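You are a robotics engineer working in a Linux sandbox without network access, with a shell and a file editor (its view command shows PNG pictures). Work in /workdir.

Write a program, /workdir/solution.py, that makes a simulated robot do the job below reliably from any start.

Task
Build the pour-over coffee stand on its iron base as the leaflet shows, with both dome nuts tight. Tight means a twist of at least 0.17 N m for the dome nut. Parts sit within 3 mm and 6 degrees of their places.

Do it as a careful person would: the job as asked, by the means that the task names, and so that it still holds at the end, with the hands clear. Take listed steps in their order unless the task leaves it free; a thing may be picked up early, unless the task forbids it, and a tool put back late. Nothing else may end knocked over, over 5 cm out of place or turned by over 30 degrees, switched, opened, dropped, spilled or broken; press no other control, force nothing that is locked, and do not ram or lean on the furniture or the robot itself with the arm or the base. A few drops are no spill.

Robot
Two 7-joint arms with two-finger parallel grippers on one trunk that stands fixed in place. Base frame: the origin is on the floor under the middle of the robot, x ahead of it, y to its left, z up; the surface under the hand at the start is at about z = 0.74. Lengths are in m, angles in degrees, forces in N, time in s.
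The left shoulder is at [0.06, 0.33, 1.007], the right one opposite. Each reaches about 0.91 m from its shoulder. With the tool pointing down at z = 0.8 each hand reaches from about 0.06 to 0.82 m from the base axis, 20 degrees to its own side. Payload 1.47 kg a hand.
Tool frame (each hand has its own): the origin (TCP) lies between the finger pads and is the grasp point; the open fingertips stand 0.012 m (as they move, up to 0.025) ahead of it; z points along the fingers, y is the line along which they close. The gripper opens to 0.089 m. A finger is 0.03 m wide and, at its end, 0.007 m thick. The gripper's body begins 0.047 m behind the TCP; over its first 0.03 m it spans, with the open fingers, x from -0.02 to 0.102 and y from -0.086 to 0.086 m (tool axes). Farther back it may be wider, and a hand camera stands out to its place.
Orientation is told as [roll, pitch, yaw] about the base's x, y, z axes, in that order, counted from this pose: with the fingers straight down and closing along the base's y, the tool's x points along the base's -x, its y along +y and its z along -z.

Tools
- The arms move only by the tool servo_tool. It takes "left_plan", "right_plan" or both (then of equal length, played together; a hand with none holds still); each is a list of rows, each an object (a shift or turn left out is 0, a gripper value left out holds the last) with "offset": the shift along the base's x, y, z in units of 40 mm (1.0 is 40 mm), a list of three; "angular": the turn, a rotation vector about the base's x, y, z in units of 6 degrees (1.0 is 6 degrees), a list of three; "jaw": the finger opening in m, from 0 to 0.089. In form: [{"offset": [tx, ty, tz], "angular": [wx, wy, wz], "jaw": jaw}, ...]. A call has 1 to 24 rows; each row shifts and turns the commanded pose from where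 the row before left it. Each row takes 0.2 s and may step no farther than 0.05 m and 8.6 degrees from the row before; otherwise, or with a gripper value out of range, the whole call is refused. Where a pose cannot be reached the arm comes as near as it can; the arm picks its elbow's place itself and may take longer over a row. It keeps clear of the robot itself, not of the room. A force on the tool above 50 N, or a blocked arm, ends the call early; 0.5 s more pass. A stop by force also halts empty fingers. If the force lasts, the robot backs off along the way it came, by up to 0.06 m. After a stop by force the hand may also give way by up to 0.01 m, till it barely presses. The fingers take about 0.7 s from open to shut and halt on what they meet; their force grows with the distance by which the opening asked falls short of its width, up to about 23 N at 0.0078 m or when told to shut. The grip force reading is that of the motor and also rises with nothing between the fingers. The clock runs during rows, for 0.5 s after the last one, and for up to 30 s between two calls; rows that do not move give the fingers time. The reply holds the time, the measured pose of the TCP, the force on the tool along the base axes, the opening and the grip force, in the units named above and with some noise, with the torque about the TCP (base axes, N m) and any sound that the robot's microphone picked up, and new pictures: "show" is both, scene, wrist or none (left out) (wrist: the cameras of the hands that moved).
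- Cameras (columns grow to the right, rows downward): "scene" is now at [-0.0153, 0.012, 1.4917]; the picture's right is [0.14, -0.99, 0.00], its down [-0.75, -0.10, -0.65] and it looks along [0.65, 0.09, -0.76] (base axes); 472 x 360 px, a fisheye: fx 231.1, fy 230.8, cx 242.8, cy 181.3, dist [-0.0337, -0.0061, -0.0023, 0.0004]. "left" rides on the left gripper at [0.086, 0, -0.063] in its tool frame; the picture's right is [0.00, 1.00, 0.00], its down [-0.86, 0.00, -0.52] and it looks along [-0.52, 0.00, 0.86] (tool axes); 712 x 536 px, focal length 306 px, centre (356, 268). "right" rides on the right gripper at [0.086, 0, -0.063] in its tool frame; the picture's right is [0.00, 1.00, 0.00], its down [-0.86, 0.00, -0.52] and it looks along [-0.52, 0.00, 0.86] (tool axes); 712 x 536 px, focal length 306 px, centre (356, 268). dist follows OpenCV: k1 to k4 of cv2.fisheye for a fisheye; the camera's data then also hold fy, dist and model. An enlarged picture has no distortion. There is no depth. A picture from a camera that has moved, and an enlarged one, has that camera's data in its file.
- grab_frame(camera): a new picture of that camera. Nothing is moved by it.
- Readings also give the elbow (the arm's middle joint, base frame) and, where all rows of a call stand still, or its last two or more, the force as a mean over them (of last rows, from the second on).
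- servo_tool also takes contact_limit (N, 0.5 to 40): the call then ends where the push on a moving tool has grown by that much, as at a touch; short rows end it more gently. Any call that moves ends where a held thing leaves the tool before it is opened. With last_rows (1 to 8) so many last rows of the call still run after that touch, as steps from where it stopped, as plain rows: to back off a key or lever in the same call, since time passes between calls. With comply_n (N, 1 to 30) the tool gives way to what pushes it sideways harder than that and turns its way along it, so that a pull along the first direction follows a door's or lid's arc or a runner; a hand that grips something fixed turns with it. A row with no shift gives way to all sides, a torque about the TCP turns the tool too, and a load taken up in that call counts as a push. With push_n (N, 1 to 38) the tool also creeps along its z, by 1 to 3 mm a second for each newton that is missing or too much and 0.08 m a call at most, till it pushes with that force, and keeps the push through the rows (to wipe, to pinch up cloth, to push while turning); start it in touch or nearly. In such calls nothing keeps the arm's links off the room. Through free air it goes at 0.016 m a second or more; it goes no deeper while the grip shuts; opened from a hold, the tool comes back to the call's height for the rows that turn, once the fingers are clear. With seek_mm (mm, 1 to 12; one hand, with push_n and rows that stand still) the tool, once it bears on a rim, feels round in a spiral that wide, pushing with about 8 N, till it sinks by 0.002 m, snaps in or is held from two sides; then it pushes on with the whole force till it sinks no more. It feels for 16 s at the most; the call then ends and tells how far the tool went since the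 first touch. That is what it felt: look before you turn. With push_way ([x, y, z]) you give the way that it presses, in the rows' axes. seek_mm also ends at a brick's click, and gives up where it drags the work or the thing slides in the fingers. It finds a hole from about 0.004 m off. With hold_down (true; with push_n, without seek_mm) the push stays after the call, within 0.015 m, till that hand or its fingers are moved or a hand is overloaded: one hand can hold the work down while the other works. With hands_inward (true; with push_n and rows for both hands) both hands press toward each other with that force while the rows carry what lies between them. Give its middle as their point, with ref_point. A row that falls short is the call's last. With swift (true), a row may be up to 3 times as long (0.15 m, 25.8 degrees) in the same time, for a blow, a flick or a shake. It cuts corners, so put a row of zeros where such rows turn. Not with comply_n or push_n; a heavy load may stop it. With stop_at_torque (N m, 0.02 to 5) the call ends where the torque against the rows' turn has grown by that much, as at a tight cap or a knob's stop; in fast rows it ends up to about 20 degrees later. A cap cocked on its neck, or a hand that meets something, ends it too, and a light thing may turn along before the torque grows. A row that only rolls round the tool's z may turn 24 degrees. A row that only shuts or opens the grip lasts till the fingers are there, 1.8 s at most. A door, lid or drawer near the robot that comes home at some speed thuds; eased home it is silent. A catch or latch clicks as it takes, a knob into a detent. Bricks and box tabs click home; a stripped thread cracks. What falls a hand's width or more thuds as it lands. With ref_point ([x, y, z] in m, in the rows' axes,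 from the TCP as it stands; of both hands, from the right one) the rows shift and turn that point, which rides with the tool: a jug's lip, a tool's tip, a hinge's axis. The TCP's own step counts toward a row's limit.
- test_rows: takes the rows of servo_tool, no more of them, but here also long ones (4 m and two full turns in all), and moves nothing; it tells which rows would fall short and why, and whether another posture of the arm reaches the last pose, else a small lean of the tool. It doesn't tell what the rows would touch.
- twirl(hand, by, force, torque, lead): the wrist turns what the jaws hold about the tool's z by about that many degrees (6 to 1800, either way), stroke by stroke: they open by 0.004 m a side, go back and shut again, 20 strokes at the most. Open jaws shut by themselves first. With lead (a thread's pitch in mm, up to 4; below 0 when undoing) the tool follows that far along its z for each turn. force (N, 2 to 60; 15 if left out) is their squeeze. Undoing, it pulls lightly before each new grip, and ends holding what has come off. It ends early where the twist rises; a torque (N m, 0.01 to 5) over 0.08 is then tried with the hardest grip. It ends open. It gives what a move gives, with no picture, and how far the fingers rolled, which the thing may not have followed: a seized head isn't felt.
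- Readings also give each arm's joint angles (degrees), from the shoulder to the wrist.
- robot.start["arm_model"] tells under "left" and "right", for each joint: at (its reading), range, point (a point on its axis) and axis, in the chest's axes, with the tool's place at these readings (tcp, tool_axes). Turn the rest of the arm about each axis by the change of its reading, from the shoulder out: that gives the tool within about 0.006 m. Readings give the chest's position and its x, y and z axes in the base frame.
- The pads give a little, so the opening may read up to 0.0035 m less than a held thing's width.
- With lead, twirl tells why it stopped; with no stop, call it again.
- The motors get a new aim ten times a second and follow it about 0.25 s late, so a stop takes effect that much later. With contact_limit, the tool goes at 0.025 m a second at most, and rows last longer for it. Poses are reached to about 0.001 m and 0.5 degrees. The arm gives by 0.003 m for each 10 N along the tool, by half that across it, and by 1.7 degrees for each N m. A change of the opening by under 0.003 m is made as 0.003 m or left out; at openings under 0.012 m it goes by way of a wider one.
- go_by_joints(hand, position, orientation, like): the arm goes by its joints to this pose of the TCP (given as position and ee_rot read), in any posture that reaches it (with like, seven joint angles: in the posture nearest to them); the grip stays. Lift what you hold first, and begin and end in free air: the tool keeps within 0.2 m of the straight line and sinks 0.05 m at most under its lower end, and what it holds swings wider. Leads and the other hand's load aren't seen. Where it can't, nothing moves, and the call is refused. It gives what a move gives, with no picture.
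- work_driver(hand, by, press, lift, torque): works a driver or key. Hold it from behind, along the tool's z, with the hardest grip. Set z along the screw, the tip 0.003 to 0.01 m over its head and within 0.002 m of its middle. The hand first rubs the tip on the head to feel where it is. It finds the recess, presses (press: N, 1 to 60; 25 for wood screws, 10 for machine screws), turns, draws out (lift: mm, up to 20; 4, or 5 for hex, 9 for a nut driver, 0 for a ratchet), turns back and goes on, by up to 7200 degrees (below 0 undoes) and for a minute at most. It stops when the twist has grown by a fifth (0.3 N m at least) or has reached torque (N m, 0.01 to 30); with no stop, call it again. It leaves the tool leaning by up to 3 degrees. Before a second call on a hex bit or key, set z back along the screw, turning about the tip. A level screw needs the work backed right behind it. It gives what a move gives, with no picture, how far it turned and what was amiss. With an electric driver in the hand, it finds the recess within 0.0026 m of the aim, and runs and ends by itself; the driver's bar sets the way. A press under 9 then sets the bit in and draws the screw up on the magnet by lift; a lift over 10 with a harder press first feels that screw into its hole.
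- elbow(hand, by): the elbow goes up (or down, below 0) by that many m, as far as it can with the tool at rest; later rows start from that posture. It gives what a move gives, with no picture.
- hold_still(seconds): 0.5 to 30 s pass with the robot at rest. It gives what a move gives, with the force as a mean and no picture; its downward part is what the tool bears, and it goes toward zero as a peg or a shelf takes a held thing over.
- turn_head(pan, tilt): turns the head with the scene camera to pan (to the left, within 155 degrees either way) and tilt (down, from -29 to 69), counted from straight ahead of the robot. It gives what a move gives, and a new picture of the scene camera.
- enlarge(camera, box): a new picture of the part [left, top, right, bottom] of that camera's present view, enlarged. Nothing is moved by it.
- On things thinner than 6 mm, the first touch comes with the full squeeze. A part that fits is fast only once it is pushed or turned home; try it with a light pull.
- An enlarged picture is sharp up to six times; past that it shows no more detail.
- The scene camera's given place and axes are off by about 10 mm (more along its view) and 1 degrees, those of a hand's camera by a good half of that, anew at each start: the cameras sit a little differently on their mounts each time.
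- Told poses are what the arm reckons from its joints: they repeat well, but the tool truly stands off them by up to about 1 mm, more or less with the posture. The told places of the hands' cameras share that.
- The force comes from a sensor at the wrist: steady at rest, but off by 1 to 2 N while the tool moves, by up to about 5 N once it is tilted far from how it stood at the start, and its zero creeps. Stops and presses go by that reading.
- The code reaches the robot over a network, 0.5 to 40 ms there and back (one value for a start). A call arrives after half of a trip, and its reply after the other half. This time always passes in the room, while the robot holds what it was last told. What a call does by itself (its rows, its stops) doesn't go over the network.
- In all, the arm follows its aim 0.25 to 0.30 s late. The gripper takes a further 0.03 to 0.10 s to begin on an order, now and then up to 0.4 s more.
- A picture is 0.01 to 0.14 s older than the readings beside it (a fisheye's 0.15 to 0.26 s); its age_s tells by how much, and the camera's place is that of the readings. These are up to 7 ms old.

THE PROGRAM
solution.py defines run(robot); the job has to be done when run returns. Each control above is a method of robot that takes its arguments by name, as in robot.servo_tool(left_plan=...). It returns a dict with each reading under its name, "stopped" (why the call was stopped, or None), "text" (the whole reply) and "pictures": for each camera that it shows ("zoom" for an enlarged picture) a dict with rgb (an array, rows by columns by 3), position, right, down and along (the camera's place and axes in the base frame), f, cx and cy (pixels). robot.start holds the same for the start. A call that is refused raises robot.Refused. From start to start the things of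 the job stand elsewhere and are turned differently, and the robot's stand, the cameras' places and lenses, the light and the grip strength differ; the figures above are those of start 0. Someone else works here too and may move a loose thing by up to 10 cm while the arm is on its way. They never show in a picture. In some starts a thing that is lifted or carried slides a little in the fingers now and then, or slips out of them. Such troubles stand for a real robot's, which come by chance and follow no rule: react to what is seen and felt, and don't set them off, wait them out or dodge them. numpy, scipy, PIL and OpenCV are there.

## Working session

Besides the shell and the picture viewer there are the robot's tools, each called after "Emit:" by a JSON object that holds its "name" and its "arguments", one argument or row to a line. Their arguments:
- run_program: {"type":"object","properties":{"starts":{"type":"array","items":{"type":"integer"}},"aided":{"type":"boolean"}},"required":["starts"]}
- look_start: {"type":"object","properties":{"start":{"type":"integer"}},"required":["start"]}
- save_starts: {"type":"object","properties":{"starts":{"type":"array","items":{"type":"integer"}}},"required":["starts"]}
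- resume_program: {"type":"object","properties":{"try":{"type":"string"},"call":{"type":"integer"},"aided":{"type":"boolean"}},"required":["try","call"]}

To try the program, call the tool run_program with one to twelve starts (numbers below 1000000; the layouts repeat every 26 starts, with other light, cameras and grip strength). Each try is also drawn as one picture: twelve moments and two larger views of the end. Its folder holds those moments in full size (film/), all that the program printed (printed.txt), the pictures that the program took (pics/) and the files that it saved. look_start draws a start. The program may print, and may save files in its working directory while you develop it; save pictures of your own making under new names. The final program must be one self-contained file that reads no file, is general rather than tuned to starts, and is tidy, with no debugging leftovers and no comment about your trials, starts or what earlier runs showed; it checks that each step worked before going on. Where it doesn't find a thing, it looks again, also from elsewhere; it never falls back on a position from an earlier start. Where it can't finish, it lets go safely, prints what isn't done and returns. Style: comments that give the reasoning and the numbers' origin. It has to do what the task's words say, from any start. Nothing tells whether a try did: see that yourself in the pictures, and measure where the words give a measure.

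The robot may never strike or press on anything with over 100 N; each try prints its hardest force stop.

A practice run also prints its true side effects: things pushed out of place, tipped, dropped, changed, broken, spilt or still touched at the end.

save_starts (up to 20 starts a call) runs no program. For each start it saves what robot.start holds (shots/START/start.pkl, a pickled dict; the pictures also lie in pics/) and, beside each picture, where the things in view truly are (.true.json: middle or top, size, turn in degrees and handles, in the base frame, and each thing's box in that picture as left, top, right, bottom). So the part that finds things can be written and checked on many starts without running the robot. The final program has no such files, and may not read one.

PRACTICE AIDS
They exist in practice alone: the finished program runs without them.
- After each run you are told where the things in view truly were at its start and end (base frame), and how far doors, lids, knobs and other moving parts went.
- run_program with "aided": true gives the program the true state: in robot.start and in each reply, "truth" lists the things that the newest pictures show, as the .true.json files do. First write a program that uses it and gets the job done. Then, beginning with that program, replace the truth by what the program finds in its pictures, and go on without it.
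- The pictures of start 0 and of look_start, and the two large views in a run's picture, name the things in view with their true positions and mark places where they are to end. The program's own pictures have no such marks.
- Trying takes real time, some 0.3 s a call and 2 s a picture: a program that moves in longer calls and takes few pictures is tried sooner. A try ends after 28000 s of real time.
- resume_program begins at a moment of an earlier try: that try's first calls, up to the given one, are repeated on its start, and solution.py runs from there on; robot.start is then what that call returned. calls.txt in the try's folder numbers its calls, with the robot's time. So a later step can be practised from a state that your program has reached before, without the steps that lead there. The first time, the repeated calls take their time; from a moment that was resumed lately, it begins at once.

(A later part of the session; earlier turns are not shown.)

Emit:
{"name": "run_program", "arguments": {
  "starts": [22901,23942,24983,26024,27065,31337]
}}

```text
start 22901: the program ran to its end; ended at 906 s after 408 calls; force stops 0; side effects: none; picture: runs/044_start22901/film.png
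truly, at the start (base frame, m): iron stand base middle [0.66, -0.085, 0.759], turned -90.0 degrees; walnut post middle [0.761, -0.073, 0.814], turned -77.0 degrees; walnut post middle [0.774, -0.132, 0.814], turned -77.0 degrees; glass beaker middle [0.626, 0.084, 0.786], turned -105.0 degrees; brass bridge middle [0.52, -0.082, 0.758], turned -89.0 degrees; teal dripper middle [0.604, -0.263, 0.773], turned -38.0 degrees; mesh filter middle [0.734, -0.279, 0.772], turned -91.0 degrees; dome nut middle [0.541, 0.195, 0.75], turned 158.0 degrees; dome nut middle [0.499, 0.065, 0.75], turned -4.0 degrees; bridge rest middle [0.52, -0.082, 0.747], turned -89.0 degrees; crank grip middle [0.565, -0.388, 0.758], turned -90.0 degrees; red tape gun middle [0.569, 0.354, 0.769], turned 10.0 degrees; crank nut middle [0.645, -0.378, 0.749], turned -90.0 degrees; mill crank middle [0.565, -0.491, 0.751], turned -90.0 degrees
truly, at the end (base frame, m): iron stand base middle [0.66, -0.085, 0.759], turned -90.0 degrees; walnut post middle [0.66, -0.009, 0.82], turned -92.0 degrees; walnut post middle [0.66, -0.161, 0.82], turned -92.0 degrees; glass beaker middle [0.659, -0.085, 0.8], turned -107.0 degrees; brass bridge middle [0.66, -0.085, 0.87], turned -90.0 degrees; teal dripper middle [0.66, -0.084, 0.895], turned -39.0 degrees; mesh filter middle [0.66, -0.085, 0.91], turned -141.0 degrees; dome nut middle [0.66, -0.009, 0.884], turned 154.0 degrees; dome nut middle [0.66, -0.161, 0.884], turned 5.0 degrees; brown carton back bottom flap middle [0.436, 0.57, 0.751], turned to 0.0 degrees (shut 90.0, open 0.0); brown carton right bottom flap middle [0.44, 0.54, 0.744], turned to -0.0 degrees (shut 90.0, open 0.0); brown carton front bottom flap middle [0.436, 0.71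, 0.742], turned to 0.0 degrees (shut 90.0, open 0.0); brown carton left bottom flap middle [0.44, 0.74, 0.748], turned to 0.0 degrees (shut 90.0, open 0.0); brown carton back wall middle [0.525, 0.57, 0.751], turned to 178.0 degrees (shut 90.0, open 0.0); brown carton right wall middle [0.525, 0.54, 0.744], turned to 2.0 degrees (shut 90.0, open 0.0); brown carton left wall middle [0.525, 0.74, 0.748], turned to 2.0 degrees (shut 90.0, open 0.0)
truly, parts that move: brown carton right top flap turns from 90 (shut) to 0 (open) degrees: -0 at the start, -0 to -0 on the way, -0 at the end; brown carton right wall turns from 90 (shut) to 0 (open) degrees: 2 at the start, 2 to 2 on the way, 2 at the end; brown carton back top flap turns from 90 (shut) to 0 (open) degrees: 0 at the start, 0 to 0 on the way, 0 at the end; brown carton back bottom flap turns from 90 (shut) to 0 (open) degrees: 0 at the start, 0 to 0 on the way, 0 at the end; brown carton right bottom flap turns from 90 (shut) to 0 (open) degrees: -0 at the start, -0 to -0 on the way, -0 at the end; brown carton front bottom flap turns from 90 (shut) to 0 (open) degrees: 0 at the start, 0 to 0 on the way, 0 at the end; brown carton left bottom flap turns from 90 (shut) to 0 (open) degrees: 0 at the start, 0 to 0 on the way, 0 at the end; brown carton back wall turns from 90 (shut) to 0 (open) degrees: 178 at the start, 178 to 178 on the way, 178 at the end
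Fitting the nut: the nut is not where it was.
Fitting the filter: a part slipped out of the right hand.
The stand is built.

start 23942: the program ran to its end; ended at 834 s after 352 calls; force stops 0; side effects: none; picture: runs/044_start23942/film.png
truly, at the start (base frame, m): iron stand base middle [0.667, -0.048, 0.759], turned -93.0 degrees; walnut post middle [0.783, 0.0, 0.814], turned -94.0 degrees; walnut post middle [0.779, -0.06, 0.814], turned -94.0 degrees; glass beaker middle [0.699, 0.118, 0.786], turned 117.0 degrees; brass bridge middle [0.557, -0.081, 0.758], turned -90.0 degrees; teal dripper middle [0.519, -0.275, 0.773], turned 106.0 degrees; mesh filter middle [0.719, -0.261, 0.772], turned 143.0 degrees; dome nut middle [0.477, -0.068, 0.75], turned -88.0 degrees; dome nut middle [0.739, 0.192, 0.75], turned -111.0 degrees; red tape gun middle [0.569, 0.354, 0.769], turned 10.0 degrees; bridge rest middle [0.557, -0.081, 0.747], turned -90.0 degrees; crank grip middle [0.565, -0.388, 0.758], turned -90.0 degrees; crank nut middle [0.645, -0.378, 0.749], turned -90.0 degrees
truly, at the end (base frame, m): iron stand base middle [0.667, -0.048, 0.759], turned -93.0 degrees; walnut post middle [0.663, -0.124, 0.82], turned -95.0 degrees; walnut post middle [0.671, 0.028, 0.82], turned -95.0 degrees; glass beaker middle [0.667, -0.048, 0.8], turned 130.0 degrees; brass bridge middle [0.666, -0.048, 0.87], turned -93.0 degrees; teal dripper middle [0.666, -0.048, 0.895], turned 147.0 degrees; mesh filter middle [0.667, -0.048, 0.91], turned 126.0 degrees; dome nut middle [0.663, -0.124, 0.884], turned -113.0 degrees; dome nut middle [0.67, 0.028, 0.884], turned -123.0 degrees; brown carton back bottom flap middle [0.436,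 0.57, 0.751], turned to 0.0 degrees (shut 90.0, open 0.0); brown carton front bottom flap middle [0.436, 0.71, 0.742], turned to 0.0 degrees (shut 90.0, open 0.0); brown carton left bottom flap middle [0.44, 0.74, 0.748], turned to 0.0 degrees (shut 90.0, open 0.0); brown carton back wall middle [0.525, 0.57, 0.751], turned to 178.0 degrees (shut 90.0, open 0.0); brown carton left wall middle [0.525, 0.74, 0.748], turned to 2.0 degrees (shut 90.0, open 0.0); ring burr middle [0.56, -0.728, 0.75], turned -90.0 degrees; mill crank middle [0.565, -0.491, 0.751], turned -90.0 degrees
truly, parts that move: brown carton right top flap turns from 90 (shut) to 0 (open) degrees: -0 at the start, -0 to -0 on the way, -0 at the end; brown carton back top flap turns from 90 (shut) to 0 (open) degrees: 0 at the start, 0 to 0 on the way, 0 at the end; brown carton right wall turns from 90 (shut) to 0 (open) degrees: 2 at the start, 2 to 2 on the way, 2 at the end; brown carton back bottom flap turns from 90 (shut) to 0 (open) degrees: 0 at the start, 0 to 0 on the way, 0 at the end; brown carton right bottom flap turns from 90 (shut) to 0 (open) degrees: -0 at the start, -0 to -0 on the way, -0 at the end; brown carton front bottom flap turns from 90 (shut) to 0 (open) degrees: 0 at the start, 0 to 0 on the way, 0 at the end; brown carton left bottom flap turns from 90 (shut) to 0 (open) degrees: 0 at the start, 0 to 0 on the way, 0 at the end; brown carton back wall turns from 90 (shut) to 0 (open) degrees: 178 at the start, 178 to 178 on the way, 178 at the end
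Fitting the beaker: the beaker is not where it was.
The stand is built.

start 24983: the program ran to its end; ended at 820 s after 361 calls; force stops 0; side effects: none; picture: runs/044_start24983/film.png
truly, at the start (base frame, m): iron stand base middle [0.659, -0.032, 0.759], turned -98.0 degrees; walnut post middle [0.773, -0.002, 0.814], turned -94.0 degrees; walnut post middle [0.769, -0.062, 0.814], turned -94.0 degrees; glass beaker middle [0.637, 0.175, 0.786], turned -141.0 degrees; brass bridge middle [0.528, -0.051, 0.758], turned -87.0 degrees; teal dripper middle [0.609, -0.239, 0.773], turned -19.0 degrees; mesh filter middle [0.734, -0.21, 0.772], turned -89.0 degrees; dome nut middle [0.73, 0.234, 0.75], turned -173.0 degrees; dome nut middle [0.454, -0.192, 0.75], turned -74.0 degrees; crank grip middle [0.565, -0.338, 0.758], turned -90.0 degrees; bridge rest middle [0.528, -0.051, 0.747], turned -87.0 degrees; crank nut middle [0.645, -0.328, 0.749], turned -90.0 degrees; mill crank middle [0.565, -0.441, 0.751], turned -90.0 degrees; crank spacer middle [0.645, -0.385, 0.744], turned -90.0 degrees; grind setting ring middle [0.645, -0.45, 0.75], turned -90.0 degrees; spoked bearing ring middle [0.725, -0.348, 0.75], turned -90.0 degrees
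truly, at the end (base frame, m): iron stand base middle [0.659, -0.032, 0.759], turned -98.0 degrees; walnut post middle [0.669, 0.043, 0.82], turned -100.0 degrees; walnut post middle [0.649, -0.108, 0.82], turned 170.0 degrees; glass beaker middle [0.659, -0.032, 0.8], turned 168.0 degrees; brass bridge middle [0.659, -0.032, 0.87], turned -98.0 degrees; teal dripper middle [0.659, -0.032, 0.895], turned -27.0 degrees; mesh filter middle [0.658, -0.032, 0.91], turned -80.0 degrees; dome nut middle [0.669, 0.043, 0.884], turned -173.0 degrees; dome nut middle [0.649, -0.108, 0.884], turned -88.0 degrees; brown carton back bottom flap middle [0.436, 0.62, 0.751], turned to 0.0 degrees (shut 90.0, open 0.0); brown carton front bottom flap middle [0.436, 0.76, 0.742], turned to 0.0 degrees (shut 90.0, open 0.0); brown carton back wall middle [0.525, 0.62, 0.751], turned to 178.0 degrees (shut 90.0, open 0.0); brown carton left bottom flap middle [0.44, 0.79, 0.748], turned to 0.0 degrees (shut 90.0, open 0.0); ring burr middle [0.56, -0.678, 0.75], turned -90.0 degrees; brown carton left wall middle [0.525, 0.79, 0.748], turned to 2.0 degrees (shut 90.0, open 0.0); brown carton back top flap middle [0.614, 0.62, 0.751], turned to 0.0 degrees (shut 90.0, open 0.0)
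truly, parts that move: brown carton back bottom flap turns from 90 (shut) to 0 (open) degrees: 0 at the start, 0 to 0 on the way, 0 at the end; brown carton right bottom flap turns from 90 (shut) to 0 (open) degrees: -0 at the start, -0 to -0 on the way, -0 at the end; brown carton front bottom flap turns from 90 (shut) to 0 (open) degrees: 0 at the start, 0 to 0 on the way, 0 at the end; brown carton back wall turns from 90 (shut) to 0 (open) degrees: 178 at the start, 178 to 178 on the way, 178 at the end; brown carton left bottom flap turns from 90 (shut) to 0 (open) degrees: 0 at the start, 0 to 0 on the way, 0 at the end; brown carton right wall turns from 90 (shut) to 0 (open) degrees: 2 at the start, 2 to 2 on the way, 2 at the end; brown carton left wall turns from 90 (shut) to 0 (open) degrees: 2 at the start, 2 to 2 on the way, 2 at the end; brown carton back top flap turns from 90 (shut) to 0 (open) degrees: 0 at the start, 0 to 0 on the way, 0 at the end
Fitting the nut: a part slipped out of the right hand.
The stand is built.

start 26024: the program ran to its end; ended at 761 s after 327 calls; force stops 0; side effects: none; picture: runs/044_start26024/film.png
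truly, at the start (base frame, m): iron stand base middle [0.679, 0.028, 0.759], turned -90.0 degrees; walnut post middle [0.782, 0.096, 0.814], turned -96.0 degrees; walnut post middle [0.776, 0.036, 0.814], turned -96.0 degrees; glass beaker middle [0.438, 0.097, 0.786], turned -3.0 degrees; brass bridge middle [0.556, -0.007, 0.758], turned -93.0 degrees; teal dripper middle [0.537, -0.171, 0.773], turned 70.0 degrees; mesh filter middle [0.693, -0.187, 0.772], turned -172.0 degrees; dome nut middle [0.641, 0.277, 0.75], turned -79.0 degrees; dome nut middle [0.589, 0.123, 0.75], turned 125.0 degrees; bridge rest middle [0.556, -0.007, 0.747], turned -93.0 degrees; red tape gun middle [0.569, 0.454, 0.769], turned 10.0 degrees; post holder middle [0.779, 0.066, 0.756], turned -96.0 degrees; crank grip middle [0.565, -0.288, 0.758], turned -90.0 degrees
truly, at the end (base frame, m): iron stand base middle [0.679, 0.028, 0.759], turned -90.0 degrees; walnut post middle [0.679, -0.047, 0.82], turned -92.0 degrees; walnut post middle [0.68, 0.104, 0.82], turned -92.0 degrees; glass beaker middle [0.68, 0.029, 0.8], turned -33.0 degrees; brass bridge middle [0.679, 0.028, 0.87], turned -90.0 degrees; teal dripper middle [0.678, 0.028, 0.895], turned 114.0 degrees; mesh filter middle [0.678, 0.029, 0.91], turned -173.0 degrees; dome nut middle [0.679, 0.104, 0.884], turned -79.0 degrees; dome nut middle [0.679, -0.047, 0.884], turned 98.0 degrees; brown carton back bottom flap middle [0.436, 0.67, 0.751], turned to 0.0 degrees (shut 90.0, open 0.0); brown carton back wall middle [0.525, 0.67, 0.751], turned to 178.0 degrees (shut 90.0, open 0.0); brown carton front bottom flap middle [0.436, 0.81, 0.742], turned to 0.0 degrees (shut 90.0, open 0.0); ring burr middle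 [0.56, -0.628, 0.75], turned -90.0 degrees; brown carton left bottom flap middle [0.44, 0.84, 0.748], turned to 0.0 degrees (shut 90.0, open 0.0); grounds drawer middle [0.597, -0.725, 0.762], turned -90.0 degrees; brown carton back top flap middle [0.614, 0.67, 0.751], turned to 0.0 degrees (shut 90.0, open 0.0)
truly, parts that move: brown carton back bottom flap turns from 90 (shut) to 0 (open) degrees: 0 at the start, 0 to 0 on the way, 0 at the end; brown carton right bottom flap turns from 90 (shut) to 0 (open) degrees: -0 at the start, -0 to -0 on the way, -0 at the end; brown carton back wall turns from 90 (shut) to 0 (open) degrees: 178 at the start, 178 to 178 on the way, 178 at the end; brown carton right wall turns from 90 (shut) to 0 (open) degrees: 2 at the start, 2 to 2 on the way, 2 at the end; brown carton left bottom flap turns from 90 (shut) to 0 (open) degrees: 0 at the start, 0 to 0 on the way, 0 at the end; brown carton back top flap turns from 90 (shut) to 0 (open) degrees: 0 at the start, 0 to 0 on the way, 0 at the end; brown carton right top flap turns from 90 (shut) to 0 (open) degrees: -0 at the start, -0 to -0 on the way, -0 at the end; brown carton front bottom flap turns from 90 (shut) to 0 (open) degrees: 0 at the start, 0 to 0 on the way, 0 at the end
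The stand is built.

start 27065: the program ran to its end; ended at 782 s after 329 calls; force stops 0; side effects: none; picture: runs/044_start27065/film.png
truly, at the start (base frame, m): iron stand base middle [0.653, 0.02, 0.759], turned -96.0 degrees; walnut post middle [0.757, 0.073, 0.814], turned -89.0 degrees; walnut post middle [0.758, 0.013, 0.814], turned -89.0 degrees; glass beaker middle [0.669, 0.267, 0.786], turned 60.0 degrees; brass bridge middle [0.542, 0.015, 0.758], turned -90.0 degrees; teal dripper middle [0.605, -0.165, 0.773], turned 149.0 degrees; mesh filter middle [0.747, -0.187, 0.772], turned -83.0 degrees; dome nut middle [0.55, 0.134, 0.75], turned -146.0 degrees; dome nut middle [0.459, -0.032, 0.75], turned 72.0 degrees; crank grip middle [0.565, -0.288, 0.758], turned -90.0 degrees; bridge rest middle [0.542, 0.015, 0.747], turned -90.0 degrees; crank nut middle [0.645, -0.278, 0.749], turned -90.0 degrees; mill crank middle [0.565, -0.391, 0.751], turned -90.0 degrees; crank spacer middle [0.645, -0.335, 0.744], turned -90.0 degrees; red tape gun middle [0.569, 0.454, 0.769], turned 10.0 degrees; grind setting ring middle [0.645, -0.4, 0.75], turned -90.0 degrees
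truly, at the end (base frame, m): iron stand base middle [0.653, 0.02, 0.759], turned -96.0 degrees; walnut post middle [0.645, -0.056, 0.82], turned -8.0 degrees; walnut post middle [0.661, 0.095, 0.82], turned -98.0 degrees; glass beaker middle [0.652, 0.021, 0.8], turned -7.0 degrees; brass bridge middle [0.654, 0.02, 0.87], turned -96.0 degrees; teal dripper middle [0.654, 0.02, 0.895], turned 171.0 degrees; mesh filter middle [0.653, 0.021, 0.91], turned -61.0 degrees; dome nut middle [0.645, -0.056, 0.884], turned -143.0 degrees; dome nut middle [0.661, 0.095, 0.884], turned 41.0 degrees; brown carton back bottom flap middle [0.436, 0.67, 0.751], turned to 0.0 degrees (shut 90.0, open 0.0); brown carton back wall middle [0.525, 0.67, 0.751], turned to 178.0 degrees (shut 90.0, open 0.0); brown carton front bottom flap middle [0.436, 0.81, 0.742], turned to 0.0 degrees (shut 90.0, open 0.0); ring burr middle [0.56, -0.628, 0.75], turned -90.0 degrees; brown carton left bottom flap middle [0.44, 0.84, 0.748], turned to 0.0 degrees (shut 90.0, open 0.0); grounds drawer middle [0.597, -0.725, 0.762], turned -90.0 degrees; brown carton back top flap middle [0.614, 0.67, 0.751], turned to 0.0 degrees (shut 90.0, open 0.0)
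truly, parts that move: brown carton back bottom flap turns from 90 (shut) to 0 (open) degrees: 0 at the start, 0 to 0 on the way, 0 at the end; brown carton right bottom flap turns from 90 (shut) to 0 (open) degrees: -0 at the start, -0 to -0 on the way, -0 at the end; brown carton back wall turns from 90 (shut) to 0 (open) degrees: 178 at the start, 178 to 178 on the way, 178 at the end; brown carton right wall turns from 90 (shut) to 0 (open) degrees: 2 at the start, 2 to 2 on the way, 2 at the end; brown carton front bottom flap turns from 90 (shut) to 0 (open) degrees: 0 at the start, 0 to 0 on the way, 0 at the end; brown carton left bottom flap turns from 90 (shut) to 0 (open) degrees: 0 at the start, 0 to 0 on the way, 0 at the end; brown carton right top flap turns from 90 (shut) to 0 (open) degrees: -0 at the start, -0 to -0 on the way, -0 at the end; brown carton back top flap turns from 90 (shut) to 0 (open) degrees: 0 at the start, 0 to 0 on the way, 0 at the end
The stand is built.

start 31337: the program ran to its end; ended at 764 s after 310 calls; force stops 0; side effects: none; picture: runs/044_start31337/film.png
truly, at the start (base frame, m): iron stand base middle [0.663, 0.022, 0.759], turned -86.0 degrees; walnut post middle [0.763, 0.017, 0.814], turned -90.0 degrees; walnut post middle [0.763, -0.043, 0.814], turned -90.0 degrees; glass beaker middle [0.491, 0.196, 0.786], turned -43.0 degrees; brass bridge middle [0.553, 0.031, 0.758], turned -89.0 degrees; teal dripper middle [0.609, -0.163, 0.773], turned -144.0 degrees; mesh filter middle [0.751, -0.197, 0.772], turned -102.0 degrees; dome nut middle [0.449, 0.073, 0.75], turned -108.0 degrees; dome nut middle [0.393, 0.169, 0.75], turned -114.0 degrees; crank grip middle [0.565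, -0.288, 0.758], turned -90.0 degrees; crank nut middle [0.645, -0.278, 0.749], turned -90.0 degrees; crank spacer middle [0.645, -0.335, 0.744], turned -90.0 degrees; spoked bearing ring middle [0.725, -0.298, 0.75], turned -90.0 degrees; grind setting ring middle [0.645, -0.4, 0.75], turned -90.0 degrees; mill crank middle [0.565, -0.391, 0.751], turned -90.0 degrees; copper hopper middle [0.735, -0.39, 0.767], turned -90.0 degrees
truly, at the end (base frame, m): iron stand base middle [0.663, 0.022, 0.759], turned -86.0 degrees; walnut post middle [0.668, -0.054, 0.82], turned -88.0 degrees; walnut post middle [0.658, 0.098, 0.82], turned -89.0 degrees; glass beaker middle [0.662, 0.023, 0.8], turned -86.0 degrees; brass bridge middle [0.662, 0.023, 0.87], turned -86.0 degrees; teal dripper middle [0.662, 0.023, 0.895], turned -124.0 degrees; mesh filter middle [0.663, 0.022, 0.91], turned -83.0 degrees; dome nut middle [0.668, -0.054, 0.884], turned -142.0 degrees; dome nut middle [0.658, 0.098, 0.884], turned -75.0 degrees; brown carton back bottom flap middle [0.436, 0.67, 0.751], turned to 0.0 degrees (shut 90.0, open 0.0); brown carton right bottom flap middle [0.44, 0.64, 0.744], turned to -0.0 degrees (shut 90.0, open 0.0); brown carton back wall middle [0.525, 0.67, 0.751], turned to 178.0 degrees (shut 90.0, open 0.0); brown carton front bottom flap middle [0.436, 0.81, 0.742], turned to 0.0 degrees (shut 90.0, open 0.0); ring burr middle [0.56, -0.628, 0.75], turned -90.0 degrees; brown carton left bottom flap middle [0.44, 0.84, 0.748], turned to 0.0 degrees (shut 90.0, open 0.0); grounds drawer middle [0.597, -0.725, 0.762], turned -90.0 degrees
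truly, parts that move: brown carton back bottom flap turns from 90 (shut) to 0 (open) degrees: 0 at the start, 0 to 0 on the way, 0 at the end; brown carton back wall turns from 90 (shut) to 0 (open) degrees: 178 at the start, 178 to 178 on the way, 178 at the end; brown carton front bottom flap turns from 90 (shut) to 0 (open) degrees: 0 at the start, 0 to 0 on the way, 0 at the end; brown carton left bottom flap turns from 90 (shut) to 0 (open) degrees: 0 at the start, 0 to 0 on the way, 0 at the end; brown carton back top flap turns from 90 (shut) to 0 (open) degrees: 0 at the start, 0 to 0 on the way, 0 at the end; brown carton right bottom flap turns from 90 (shut) to 0 (open) degrees: -0 at the start, -0 to -0 on the way, -0 at the end; brown carton right wall turns from 90 (shut) to 0 (open) degrees: 2 at the start, 2 to 2 on the way, 2 at the end
The stand is built.
```

```bash
cd /workdir && cmp solution.py final_v4.py && echo same && rm -rf runs/044*/pics; df -h /workdir | tail -1; wc -l solution.py
```

```text
same
/dev/vda        252G  5.7G   76G   7% /
1617 solution.py
```

Emit:
{"name": "run_program", "arguments": {
  "starts": [40001,51234,62345,73456,84567,95678]
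}}

```text
start 40001: the program ran to its end; ended at 778 s after 329 calls; force stops 0; side effects: none; picture: runs/045_start40001/film.png
truly, at the start (base frame, m): iron stand base middle [0.657, -0.002, 0.759], turned -89.0 degrees; walnut post middle [0.768, 0.123, 0.814], turned -99.0 degrees; walnut post middle [0.758, 0.063, 0.814], turned -99.0 degrees; glass beaker middle [0.488, 0.191, 0.786], turned -158.0 degrees; brass bridge middle [0.5, -0.006, 0.758], turned -66.0 degrees; teal dripper middle [0.525, -0.19, 0.773], turned 167.0 degrees; mesh filter middle [0.734, -0.183, 0.772], turned 35.0 degrees; dome nut middle [0.626, 0.264, 0.75], turned -7.0 degrees; dome nut middle [0.609, 0.174, 0.75], turned -94.0 degrees; crank grip middle [0.565, -0.288, 0.758], turned -90.0 degrees; bridge rest middle [0.5, -0.006, 0.747], turned -66.0 degrees; crank nut middle [0.645, -0.278, 0.749], turned -90.0 degrees; mill crank middle [0.565, -0.391, 0.751], turned -90.0 degrees; crank spacer middle [0.645, -0.335, 0.744], turned -90.0 degrees; grind setting ring middle [0.645, -0.4, 0.75], turned -90.0 degrees; spoked bearing ring middle [0.725, -0.298, 0.75], turned -90.0 degrees
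truly, at the end (base frame, m): iron stand base middle [0.657, -0.002, 0.759], turned -89.0 degrees; walnut post middle [0.656, 0.074, 0.82], turned -91.0 degrees; walnut post middle [0.658, -0.078, 0.82], turned -91.0 degrees; glass beaker middle [0.657, -0.002, 0.8], turned 155.0 degrees; brass bridge middle [0.657, -0.002, 0.87], turned -89.0 degrees; teal dripper middle [0.657, -0.003, 0.895], turned -133.0 degrees; mesh filter middle [0.656, -0.003, 0.91], turned 81.0 degrees; dome nut middle [0.656, 0.074, 0.884], turned -61.0 degrees; dome nut middle [0.658, -0.078, 0.884], turned -139.0 degrees; brown carton back bottom flap middle [0.436, 0.67, 0.751], turned to 0.0 degrees (shut 90.0, open 0.0); brown carton back wall middle [0.525, 0.67, 0.751], turned to 178.0 degrees (shut 90.0, open 0.0); ring burr middle [0.56, -0.628, 0.75], turned -90.0 degrees; brown carton left bottom flap middle [0.44, 0.84, 0.748], turned to 0.0 degrees (shut 90.0, open 0.0); grounds drawer middle [0.597, -0.725, 0.762], turned -90.0 degrees; brown carton back top flap middle [0.614, 0.67, 0.751], turned to 0.0 degrees (shut 90.0, open 0.0); red tape gun middle [0.569, 0.454, 0.769], turned 10.0 degrees
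truly, parts that move: brown carton back bottom flap turns from 90 (shut) to 0 (open) degrees: 0 at the start, 0 to 0 on the way, 0 at the end; brown carton right bottom flap turns from 90 (shut) to 0 (open) degrees: -0 at the start, -0 to -0 on the way, -0 at the end; brown carton back wall turns from 90 (shut) to 0 (open) degrees: 178 at the start, 178 to 178 on the way, 178 at the end; brown carton right wall turns from 90 (shut) to 0 (open) degrees: 2 at the start, 2 to 2 on the way, 2 at the end; brown carton left bottom flap turns from 90 (shut) to 0 (open) degrees: 0 at the start, 0 to 0 on the way, 0 at the end; brown carton back top flap turns from 90 (shut) to 0 (open) degrees: 0 at the start, 0 to 0 on the way, 0 at the end; brown carton left wall turns from 90 (shut) to 0 (open) degrees: 2 at the start, 2 to 2 on the way, 2 at the end; brown carton right top flap turns from 90 (shut) to 0 (open) degrees: -0 at the start, -0 to -0 on the way, -0 at the end
The stand is built.

start 51234: the program ran to its end; ended at 778 s after 322 calls; force stops 0; side effects: none; picture: runs/045_start51234/film.png
truly, at the start (base frame, m): iron stand base middle [0.649, 0.029, 0.759], turned -87.0 degrees; walnut post middle [0.748, 0.012, 0.814], turned -86.0 degrees; walnut post middle [0.753, -0.048, 0.814], turned -86.0 degrees; glass beaker middle [0.406, 0.176, 0.786], turned -4.0 degrees; brass bridge middle [0.538, -0.017, 0.758], turned -90.0 degrees; teal dripper middle [0.596, -0.191, 0.773], turned 95.0 degrees; mesh filter middle [0.732, -0.183, 0.772], turned -27.0 degrees; dome nut middle [0.544, 0.144, 0.75], turned -16.0 degrees; dome nut middle [0.478, 0.227, 0.75], turned -169.0 degrees; crank grip middle [0.565, -0.288, 0.758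], turned -90.0 degrees; crank nut middle [0.645, -0.278, 0.749], turned -90.0 degrees; mill crank middle [0.565, -0.391, 0.751], turned -90.0 degrees; crank spacer middle [0.645, -0.335, 0.744], turned -90.0 degrees; bridge rest middle [0.538, -0.017, 0.747], turned -90.0 degrees; grind setting ring middle [0.645, -0.4, 0.75], turned -90.0 degrees; spoked bearing ring middle [0.725, -0.298, 0.75], turned -90.0 degrees
truly, at the end (base frame, m): iron stand base middle [0.649, 0.029, 0.759], turned -87.0 degrees; walnut post middle [0.645, 0.105, 0.82], turned 0.0 degrees; walnut post middle [0.652, -0.047, 0.82], turned -89.0 degrees; glass beaker middle [0.648, 0.03, 0.8], turned -34.0 degrees; brass bridge middle [0.648, 0.029, 0.87], turned -87.0 degrees; teal dripper middle [0.648, 0.029, 0.895], turned 154.0 degrees; mesh filter middle [0.648, 0.03, 0.91], turned -10.0 degrees; dome nut middle [0.652, -0.047, 0.884], turned -64.0 degrees; dome nut middle [0.645, 0.105, 0.884], turned 153.0 degrees; brown carton back bottom flap middle [0.436, 0.67, 0.751], turned to 0.0 degrees (shut 90.0, open 0.0); brown carton back wall middle [0.525, 0.67, 0.751], turned to 178.0 degrees (shut 90.0, open 0.0); brown carton front bottom flap middle [0.436, 0.81, 0.742], turned to 0.0 degrees (shut 90.0, open 0.0); ring burr middle [0.56, -0.628, 0.75], turned -90.0 degrees; brown carton left bottom flap middle [0.44, 0.84, 0.748], turned to 0.0 degrees (shut 90.0, open 0.0); grounds drawer middle [0.597, -0.725, 0.762], turned -90.0 degrees; brown carton back top flap middle [0.614, 0.67, 0.751], turned to 0.0 degrees (shut 90.0, open 0.0)
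truly, parts that move: brown carton back bottom flap turns from 90 (shut) to 0 (open) degrees: 0 at the start, 0 to 0 on the way, 0 at the end; brown carton right bottom flap turns from 90 (shut) to 0 (open) degrees: -0 at the start, -0 to -0 on the way, -0 at the end; brown carton back wall turns from 90 (shut) to 0 (open) degrees: 178 at the start, 178 to 178 on the way, 178 at the end; brown carton right wall turns from 90 (shut) to 0 (open) degrees: 2 at the start, 2 to 2 on the way, 2 at the end; brown carton front bottom flap turns from 90 (shut) to 0 (open) degrees: 0 at the start, 0 to 0 on the way, 0 at the end; brown carton left bottom flap turns from 90 (shut) to 0 (open) degrees: 0 at the start, 0 to 0 on the way, 0 at the end; brown carton back top flap turns from 90 (shut) to 0 (open) degrees: 0 at the start, 0 to 0 on the way, 0 at the end
The stand is built.

start 62345: the program ran to its end; ended at 750 s after 308 calls; force stops 0; side effects: none; picture: runs/045_start62345/film.png
truly, at the start (base frame, m): iron stand base middle [0.659, -0.032, 0.759], turned -98.0 degrees; walnut post middle [0.773, -0.002, 0.814], turned -94.0 degrees; walnut post middle [0.769, -0.062, 0.814], turned -94.0 degrees; glass beaker middle [0.637, 0.175, 0.786], turned -141.0 degrees; brass bridge middle [0.528, -0.051, 0.758], turned -87.0 degrees; teal dripper middle [0.609, -0.239, 0.773], turned -19.0 degrees; mesh filter middle [0.734, -0.21, 0.772], turned -89.0 degrees; dome nut middle [0.73, 0.234, 0.75], turned -173.0 degrees; dome nut middle [0.454, -0.192, 0.75], turned -74.0 degrees; bridge rest middle [0.528, -0.051, 0.747], turned -87.0 degrees; crank grip middle [0.565, -0.338, 0.758], turned -90.0 degrees; red tape gun middle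 [0.569, 0.404, 0.769], turned 10.0 degrees; post holder middle [0.771, -0.032, 0.756], turned -94.0 degrees; mill crank middle [0.565, -0.441, 0.751], turned -90.0 degrees; crank nut middle [0.645, -0.328, 0.749], turned -90.0 degrees
truly, at the end (base frame, m): iron stand base middle [0.659, -0.032, 0.759], turned -98.0 degrees; walnut post middle [0.649, -0.107, 0.82], turned -99.0 degrees; walnut post middle [0.669, 0.043, 0.82], turned 170.0 degrees; glass beaker middle [0.658, -0.032, 0.8], turned 165.0 degrees; brass bridge middle [0.659, -0.033, 0.87], turned -97.0 degrees; teal dripper middle [0.658, -0.033, 0.895], turned 35.0 degrees; mesh filter middle [0.658, -0.033, 0.91], turned -68.0 degrees; dome nut middle [0.669, 0.043, 0.884], turned -173.0 degrees; dome nut middle [0.649, -0.107, 0.884], turned -93.0 degrees; brown carton back bottom flap middle [0.436, 0.62, 0.751], turned to 0.0 degrees (shut 90.0, open 0.0); brown carton front bottom flap middle [0.436, 0.76, 0.742], turned to 0.0 degrees (shut 90.0, open 0.0); brown carton back wall middle [0.525, 0.62, 0.751], turned to 178.0 degrees (shut 90.0, open 0.0); brown carton left bottom flap middle [0.44, 0.79, 0.748], turned to 0.0 degrees (shut 90.0, open 0.0); ring burr middle [0.56, -0.678, 0.75], turned -90.0 degrees; brown carton left wall middle [0.525, 0.79, 0.748], turned to 2.0 degrees (shut 90.0, open 0.0); brown carton back top flap middle [0.614, 0.62, 0.751], turned to 0.0 degrees (shut 90.0, open 0.0)
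truly, parts that move: brown carton back bottom flap turns from 90 (shut) to 0 (open) degrees: 0 at the start, 0 to 0 on the way, 0 at the end; brown carton right bottom flap turns from 90 (shut) to 0 (open) degrees: -0 at the start, -0 to -0 on the way, -0 at the end; brown carton front bottom flap turns from 90 (shut) to 0 (open) degrees: 0 at the start, 0 to 0 on the way, 0 at the end; brown carton back wall turns from 90 (shut) to 0 (open) degrees: 178 at the start, 178 to 178 on the way, 178 at the end; brown carton left bottom flap turns from 90 (shut) to 0 (open) degrees: 0 at the start, 0 to 0 on the way, 0 at the end; brown carton right wall turns from 90 (shut) to 0 (open) degrees: 2 at the start, 2 to 2 on the way, 2 at the end; brown carton left wall turns from 90 (shut) to 0 (open) degrees: 2 at the start, 2 to 2 on the way, 2 at the end; brown carton back top flap turns from 90 (shut) to 0 (open) degrees: 0 at the start, 0 to 0 on the way, 0 at the end
The stand is built.

start 73456: the program ran to its end; ended at 944 s after 422 calls; force stops 0; side effects: none; picture: runs/045_start73456/film.png
truly, at the start (base frame, m): iron stand base middle [0.665, -0.004, 0.759], turned -84.0 degrees; walnut post middle [0.773, 0.049, 0.814], turned -83.0 degrees; walnut post middle [0.78, -0.011, 0.814], turned -83.0 degrees; glass beaker middle [0.351, 0.043, 0.786], turned 45.0 degrees; brass bridge middle [0.521, -0.012, 0.758], turned -92.0 degrees; teal dripper middle [0.58, -0.193, 0.773], turned 4.0 degrees; mesh filter middle [0.714, -0.225, 0.772], turned -97.0 degrees; dome nut middle [0.714, 0.141, 0.75], turned 79.0 degrees; dome nut middle [0.549, 0.162, 0.75], turned 114.0 degrees; crank grip middle [0.565, -0.338, 0.758],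 turned -90.0 degrees; bridge rest middle [0.521, -0.012, 0.747], turned -92.0 degrees; crank nut middle [0.645, -0.328, 0.749], turned -90.0 degrees; mill crank middle [0.565, -0.441, 0.751], turned -90.0 degrees; crank spacer middle [0.645, -0.385, 0.744], turned -90.0 degrees; red tape gun middle [0.569, 0.404, 0.769], turned 10.0 degrees; grind setting ring middle [0.645, -0.45, 0.75], turned -90.0 degrees
truly, at the end (base frame, m): iron stand base middle [0.665, -0.004, 0.759], turned -84.0 degrees; walnut post middle [0.656, 0.072, 0.82], turned 4.0 degrees; walnut post middle [0.673, -0.079, 0.82], turned -85.0 degrees; glass beaker middle [0.664, -0.004, 0.8], turned 36.0 degrees; brass bridge middle [0.665, -0.004, 0.87], turned -83.0 degrees; teal dripper middle [0.664, -0.004, 0.895], turned 40.0 degrees; mesh filter middle [0.665, -0.004, 0.91], turned 163.0 degrees; dome nut middle [0.656, 0.072, 0.884], turned -13.0 degrees; dome nut middle [0.673, -0.079, 0.884], turned 68.0 degrees; brown carton back bottom flap middle [0.436, 0.62, 0.751], turned to 0.0 degrees (shut 90.0, open 0.0); brown carton right bottom flap middle [0.44, 0.59, 0.744], turned to -0.0 degrees (shut 90.0, open 0.0); brown carton front bottom flap middle [0.436, 0.76, 0.742], turned to 0.0 degrees (shut 90.0, open 0.0); brown carton back wall middle [0.525, 0.62, 0.751], turned to 178.0 degrees (shut 90.0, open 0.0); brown carton left bottom flap middle [0.44, 0.79, 0.748], turned to 0.0 degrees (shut 90.0, open 0.0); brown carton right wall middle [0.525, 0.59, 0.744], turned to 2.0 degrees (shut 90.0, open 0.0); ring burr middle [0.56, -0.678, 0.75], turned -90.0 degrees
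truly, parts that move: brown carton back bottom flap turns from 90 (shut) to 0 (open) degrees: 0 at the start, 0 to 0 on the way, 0 at the end; brown carton right bottom flap turns from 90 (shut) to 0 (open) degrees: -0 at the start, -0 to -0 on the way, -0 at the end; brown carton front bottom flap turns from 90 (shut) to 0 (open) degrees: 0 at the start, 0 to 0 on the way, 0 at the end; brown carton back wall turns from 90 (shut) to 0 (open) degrees: 178 at the start, 178 to 178 on the way, 178 at the end; brown carton left bottom flap turns from 90 (shut) to 0 (open) degrees: 0 at the start, 0 to 0 on the way, 0 at the end; brown carton right wall turns from 90 (shut) to 0 (open) degrees: 2 at the start, 2 to 2 on the way, 2 at the end; brown carton left wall turns from 90 (shut) to 0 (open) degrees: 2 at the start, 2 to 2 on the way, 2 at the end; brown carton back top flap turns from 90 (shut) to 0 (open) degrees: 0 at the start, 0 to 0 on the way, 0 at the end
Fitting the filter: a part slipped out of the right hand.
Fitting the filter: a part slipped out of the right hand.
The stand is built.

start 84567: the program ran to its end; ended at 977 s after 474 calls; force stops 0; side effects: none; picture: runs/045_start84567/film.png
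truly, at the start (base frame, m): iron stand base middle [0.664, -0.007, 0.759], turned -81.0 degrees; walnut post middle [0.775, 0.09, 0.814], turned -90.0 degrees; walnut post middle [0.775, 0.03, 0.814], turned -90.0 degrees; glass beaker middle [0.648, 0.193, 0.786], turned 128.0 degrees; brass bridge middle [0.535, 0.091, 0.758], turned -91.0 degrees; teal dripper middle [0.473, -0.203, 0.773], turned -26.0 degrees; mesh filter middle [0.714, -0.176, 0.772], turned -3.0 degrees; dome nut middle [0.589, 0.294, 0.75], turned -97.0 degrees; dome nut middle [0.728, 0.269, 0.75], turned 87.0 degrees; crank grip middle [0.565, -0.288, 0.758], turned -90.0 degrees; bridge rest middle [0.535, 0.091, 0.747], turned -91.0 degrees; crank nut middle [0.645, -0.278, 0.749], turned -90.0 degrees; crank spacer middle [0.645, -0.335, 0.744], turned -90.0 degrees; mill crank middle [0.565, -0.391, 0.751], turned -90.0 degrees; red tape gun middle [0.569, 0.454, 0.769], turned 10.0 degrees; spoked bearing ring middle [0.725, -0.298, 0.75], turned -90.0 degrees
truly, at the end (base frame, m): iron stand base middle [0.664, -0.007, 0.759], turned -81.0 degrees; walnut post middle [0.676, -0.082, 0.82], turned -172.0 degrees; walnut post middle [0.652, 0.067, 0.82], turned -83.0 degrees; glass beaker middle [0.664, -0.007, 0.8], turned 94.0 degrees; brass bridge middle [0.664, -0.008, 0.87], turned -81.0 degrees; teal dripper middle [0.664, -0.007, 0.895], turned 13.0 degrees; mesh filter middle [0.663, -0.006, 0.91], turned -25.0 degrees; dome nut middle [0.676, -0.082, 0.884], turned -113.0 degrees; dome nut middle [0.652, 0.067, 0.884], turned 27.0 degrees; brown carton back bottom flap middle [0.436, 0.67, 0.751], turned to 0.0 degrees (shut 90.0, open 0.0); brown carton back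 wall middle [0.525, 0.67, 0.751], turned to 178.0 degrees (shut 90.0, open 0.0); brown carton front bottom flap middle [0.436, 0.81, 0.742], turned to 0.0 degrees (shut 90.0, open 0.0); ring burr middle [0.56, -0.628, 0.75], turned -90.0 degrees; brown carton left bottom flap middle [0.44, 0.84, 0.748], turned to 0.0 degrees (shut 90.0, open 0.0); grounds drawer middle [0.597, -0.725, 0.762], turned -90.0 degrees; brown carton back top flap middle [0.614, 0.67, 0.751], turned to 0.0 degrees (shut 90.0, open 0.0)
truly, parts that move: brown carton back bottom flap turns from 90 (shut) to 0 (open) degrees: 0 at the start, 0 to 0 on the way, 0 at the end; brown carton right bottom flap turns from 90 (shut) to 0 (open) degrees: -0 at the start, -0 to -0 on the way, -0 at the end; brown carton back wall turns from 90 (shut) to 0 (open) degrees: 178 at the start, 178 to 178 on the way, 178 at the end; brown carton right wall turns from 90 (shut) to 0 (open) degrees: 2 at the start, 2 to 2 on the way, 2 at the end; brown carton front bottom flap turns from 90 (shut) to 0 (open) degrees: 0 at the start, 0 to 0 on the way, 0 at the end; brown carton left bottom flap turns from 90 (shut) to 0 (open) degrees: 0 at the start, 0 to 0 on the way, 0 at the end; brown carton right top flap turns from 90 (shut) to 0 (open) degrees: -0 at the start, -0 to -0 on the way, -0 at the end; brown carton back top flap turns from 90 (shut) to 0 (open) degrees: 0 at the start, 0 to 0 on the way, 0 at the end
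Fitting the post: the post does not go into its place.
The stand is built.

start 95678: the program ran to its end; ended at 833 s after 353 calls; force stops 0; side effects: none; picture: runs/045_start95678/film.png
truly, at the start (base frame, m): iron stand base middle [0.679, 0.028, 0.759], turned -90.0 degrees; walnut post middle [0.782, 0.096, 0.814], turned -96.0 degrees; walnut post middle [0.776, 0.036, 0.814], turned -96.0 degrees; glass beaker middle [0.438, 0.097, 0.786], turned -3.0 degrees; brass bridge middle [0.556, -0.007, 0.758], turned -93.0 degrees; teal dripper middle [0.537, -0.171, 0.773], turned 70.0 degrees; mesh filter middle [0.693, -0.187, 0.772], turned -172.0 degrees; dome nut middle [0.641, 0.277, 0.75], turned -79.0 degrees; dome nut middle [0.589, 0.123, 0.75], turned 125.0 degrees; bridge rest middle [0.556, -0.007, 0.747], turned -93.0 degrees; crank grip middle [0.565, -0.288, 0.758], turned -90.0 degrees; crank nut middle [0.645, -0.278, 0.749], turned -90.0 degrees; mill crank middle [0.565, -0.391, 0.751], turned -90.0 degrees; crank spacer middle [0.645, -0.335, 0.744], turned -90.0 degrees; red tape gun middle [0.569, 0.454, 0.769], turned 10.0 degrees; post holder middle [0.779, 0.066, 0.756], turned -96.0 degrees
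truly, at the end (base frame, m): iron stand base middle [0.679, 0.028, 0.759], turned -90.0 degrees; walnut post middle [0.679, -0.048, 0.82], turned -92.0 degrees; walnut post middle [0.68, 0.104, 0.82], turned -93.0 degrees; glass beaker middle [0.68, 0.028, 0.8], turned -31.0 degrees; brass bridge middle [0.679, 0.029, 0.87], turned -90.0 degrees; teal dripper middle [0.679, 0.029, 0.895], turned 130.0 degrees; mesh filter middle [0.679, 0.028, 0.91], turned -174.0 degrees; dome nut middle [0.68, 0.104, 0.884], turned 141.0 degrees; dome nut middle [0.679, -0.048, 0.884], turned 99.0 degrees; brown carton back bottom flap middle [0.436, 0.67, 0.751], turned to 0.0 degrees (shut 90.0, open 0.0); brown carton right bottom flap middle [0.44, 0.64, 0.744], turned to -0.0 degrees (shut 90.0, open 0.0); brown carton back wall middle [0.525, 0.67, 0.751], turned to 178.0 degrees (shut 90.0, open 0.0); brown carton right wall middle [0.525, 0.64, 0.744], turned to 2.0 degrees (shut 90.0, open 0.0); brown carton front bottom flap middle [0.436, 0.81, 0.742], turned to 0.0 degrees (shut 90.0, open 0.0); ring burr middle [0.56, -0.628, 0.75], turned -90.0 degrees; brown carton left bottom flap middle [0.44, 0.84, 0.748], turned to 0.0 degrees (shut 90.0, open 0.0)
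truly, parts that move: brown carton back bottom flap turns from 90 (shut) to 0 (open) degrees: 0 at the start, 0 to 0 on the way, 0 at the end; brown carton right bottom flap turns from 90 (shut) to 0 (open) degrees: -0 at the start, -0 to -0 on the way, -0 at the end; brown carton back wall turns from 90 (shut) to 0 (open) degrees: 178 at the start, 178 to 178 on the way, 178 at the end; brown carton right wall turns from 90 (shut) to 0 (open) degrees: 2 at the start, 2 to 2 on the way, 2 at the end; brown carton front bottom flap turns from 90 (shut) to 0 (open) degrees: 0 at the start, 0 to 0 on the way, 0 at the end; brown carton left bottom flap turns from 90 (shut) to 0 (open) degrees: 0 at the start, 0 to 0 on the way, 0 at the end; brown carton back top flap turns from 90 (shut) to 0 (open) degrees: 0 at the start, 0 to 0 on the way, 0 at the end; brown carton right top flap turns from 90 (shut) to 0 (open) degrees: -0 at the start, -0 to -0 on the way, -0 at the end
Fitting the dripper: the dripper is not between the fingers.
The stand is built.
```

```bash
cd /workdir && for s in 84567 73456 95678; do echo == $s; cat runs/045_start$s/printed.txt | head -20; ls runs/045_start$s; done; sed -n 1,200p runs/045_start84567/calls.txt | cut -c1-170
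```

```text
== 84567
Fitting the post: the post does not go into its place.
The stand is built.
calls.txt
film
film.png
pics
printed.txt
solution.py
== 73456
Fitting the filter: a part slipped out of the right hand.
Fitting the filter: a part slipped out of the right hand.
The stand is built.
calls.txt
film
film.png
pics
printed.txt
solution.py
== 95678
Fitting the dripper: the dripper is not between the fingers.
The stand is built.
calls.txt
film
film.png
pics
printed.txt
solution.py
1 3.6 s go_by_joints
2 5.8 s go_by_joints
3 6.5 s servo_tool
4 6.5 s grab_frame
5 7.5 s go_by_joints
6 9.1 s servo_tool
7 9.1 s grab_frame
8 11.6 s go_by_joints
9 12.3 s servo_tool
10 12.3 s grab_frame
11 14.6 s go_by_joints
12 15.4 s servo_tool
13 15.4 s grab_frame
14 16.9 s go_by_joints
15 17.6 s servo_tool
16 17.6 s grab_frame
17 19.2 s go_by_joints
18 20.0 s servo_tool
19 20.0 s grab_frame
20 21.6 s go_by_joints
21 22.3 s servo_tool
22 22.3 s grab_frame
23 24.7 s go_by_joints
24 29.5 s go_by_joints
25 30.2 s servo_tool
26 30.2 s grab_frame
27 32.1 s go_by_joints
28 33.6 s servo_tool
29 33.6 s grab_frame
30 36.1 s go_by_joints
31 36.8 s servo_tool
32 36.8 s grab_frame
33 39.1 s go_by_joints
34 39.9 s servo_tool
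35 39.9 s grab_frame
36 41.4 s go_by_joints
37 42.1 s servo_tool
38 42.1 s grab_frame
39 43.8 s go_by_joints
40 44.5 s servo_tool
41 44.5 s grab_frame
42 46.1 s go_by_joints
43 46.8 s servo_tool
44 46.8 s grab_frame
45 49.8 s go_by_joints
46 63.6 s go_by_joints
47 64.3 s servo_tool
48 64.4 s grab_frame
49 66.2 s servo_tool
50 66.2 s grab_frame
51 66.2 s enlarge
52 67.0 s servo_tool
53 70.2 s servo_tool
54 71.9 s servo_tool
55 71.9 s grab_frame
56 73.3 s servo_tool
57 75.0 s servo_tool
58 76.8 s servo_tool
59 79.9 s servo_tool
60 81.5 s servo_tool
61 81.5 s grab_frame
62 81.5 s enlarge
63 82.9 s servo_tool
64 84.2 s servo_tool
65 88.1 s servo_tool
66 89.7 s servo_tool
67 91.0 s servo_tool
68 93.2 s servo_tool
69 94.5 s servo_tool
70 95.2 s servo_tool
71 96.8 s servo_tool
72 97.9 s servo_tool
73 99.5 s servo_tool
74 99.5 s grab_frame
75 99.5 s enlarge
76 100.7 s servo_tool
77 101.8 s servo_tool
78 106.5 s servo_tool
79 108.0 s servo_tool
80 109.2 s servo_tool
81 111.3 s servo_tool
82 112.6 s servo_tool
83 113.4 s servo_tool
84 114.9 s servo_tool
85 116.0 s servo_tool
86 117.5 s servo_tool
87 117.6 s grab_frame
88 117.6 s enlarge
89 118.8 s servo_tool
90 120.0 s servo_tool
91 124.7 s servo_tool
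92 126.3 s servo_tool
93 127.6 s servo_tool
94 129.7 s servo_tool
95 131.1 s servo_tool
96 131.8 s servo_tool
97 135.4 s servo_tool
98 136.9 s servo_tool
99 138.4 s servo_tool
100 138.4 s grab_frame
101 138.5 s enlarge
102 139.7 s servo_tool
103 141.0 s servo_tool
104 145.5 s servo_tool
105 147.1 s servo_tool
106 148.2 s servo_tool
107 150.3 s servo_tool
108 151.7 s servo_tool
109 152.4 s servo_tool
110 153.9 s servo_tool
111 155.1 s servo_tool
112 156.6 s servo_tool
113 156.6 s grab_frame
114 156.7 s enlarge
115 157.9 s servo_tool
116 159.2 s servo_tool
117 164.3 s servo_tool
118 165.8 s servo_tool
119 167.3 s servo_tool
120 169.4 s servo_tool
121 170.8 s servo_tool
122 171.5 s servo_tool
123 174.8 s servo_tool
124 176.4 s servo_tool
125 177.9 s servo_tool
126 179.1 s servo_tool
127 181.2 s servo_tool
128 185.7 s servo_tool
129 187.1 s servo_tool
130 187.1 s grab_frame
131 188.4 s servo_tool
132 192.0 s servo_tool
133 193.2 s servo_tool
134 194.3 s servo_tool
135 195.3 s servo_tool
136 196.6 s servo_tool
137 199.1 s go_by_joints
138 200.6 s servo_tool
139 200.7 s grab_frame
140 203.1 s go_by_joints
141 204.0 s servo_tool
142 204.0 s grab_frame
143 206.3 s go_by_joints
144 207.3 s servo_tool
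145 207.3 s grab_frame
146 208.8 s go_by_joints
147 209.7 s servo_tool
148 209.7 s grab_frame
149 211.6 s go_by_joints
150 212.5 s servo_tool
151 212.5 s grab_frame
152 214.1 s go_by_joints
153 215.0 s servo_tool
154 215.1 s grab_frame
155 217.3 s go_by_joints
156 220.9 s go_by_joints
157 222.6 s servo_tool
158 222.6 s grab_frame
159 225.1 s go_by_joints
160 226.0 s servo_tool
161 226.0 s grab_frame
162 228.3 s go_by_joints
163 229.3 s servo_tool
164 229.3 s grab_frame
165 230.8 s go_by_joints
166 231.7 s servo_tool
167 231.7 s grab_frame
168 233.4 s go_by_joints
169 234.3 s servo_tool
170 234.3 s grab_frame
171 235.9 s go_by_joints
172 236.9 s servo_tool
173 236.9 s grab_frame
174 239.9 s go_by_joints
175 241.7 s servo_tool
176 241.7 s grab_frame
177 241.7 s enlarge
178 242.5 s servo_tool
179 245.6 s servo_tool
180 247.4 s servo_tool
181 247.4 s grab_frame
182 248.8 s servo_tool
183 250.5 s servo_tool
184 251.3 s servo_tool
185 254.4 s servo_tool
186 255.6 s servo_tool
187 255.6 s grab_frame
188 255.6 s enlarge
189 256.8 s servo_tool
190 257.9 s servo_tool
191 261.3 s servo_tool
192 262.9 s servo_tool
193 264.3 s servo_tool
194 266.5 s servo_tool
195 267.8 s servo_tool
196 268.5 s servo_tool
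197 272.1 s servo_tool
198 272.9 s servo_tool
199 274.0 s servo_tool
200 275.1 s servo_tool
```

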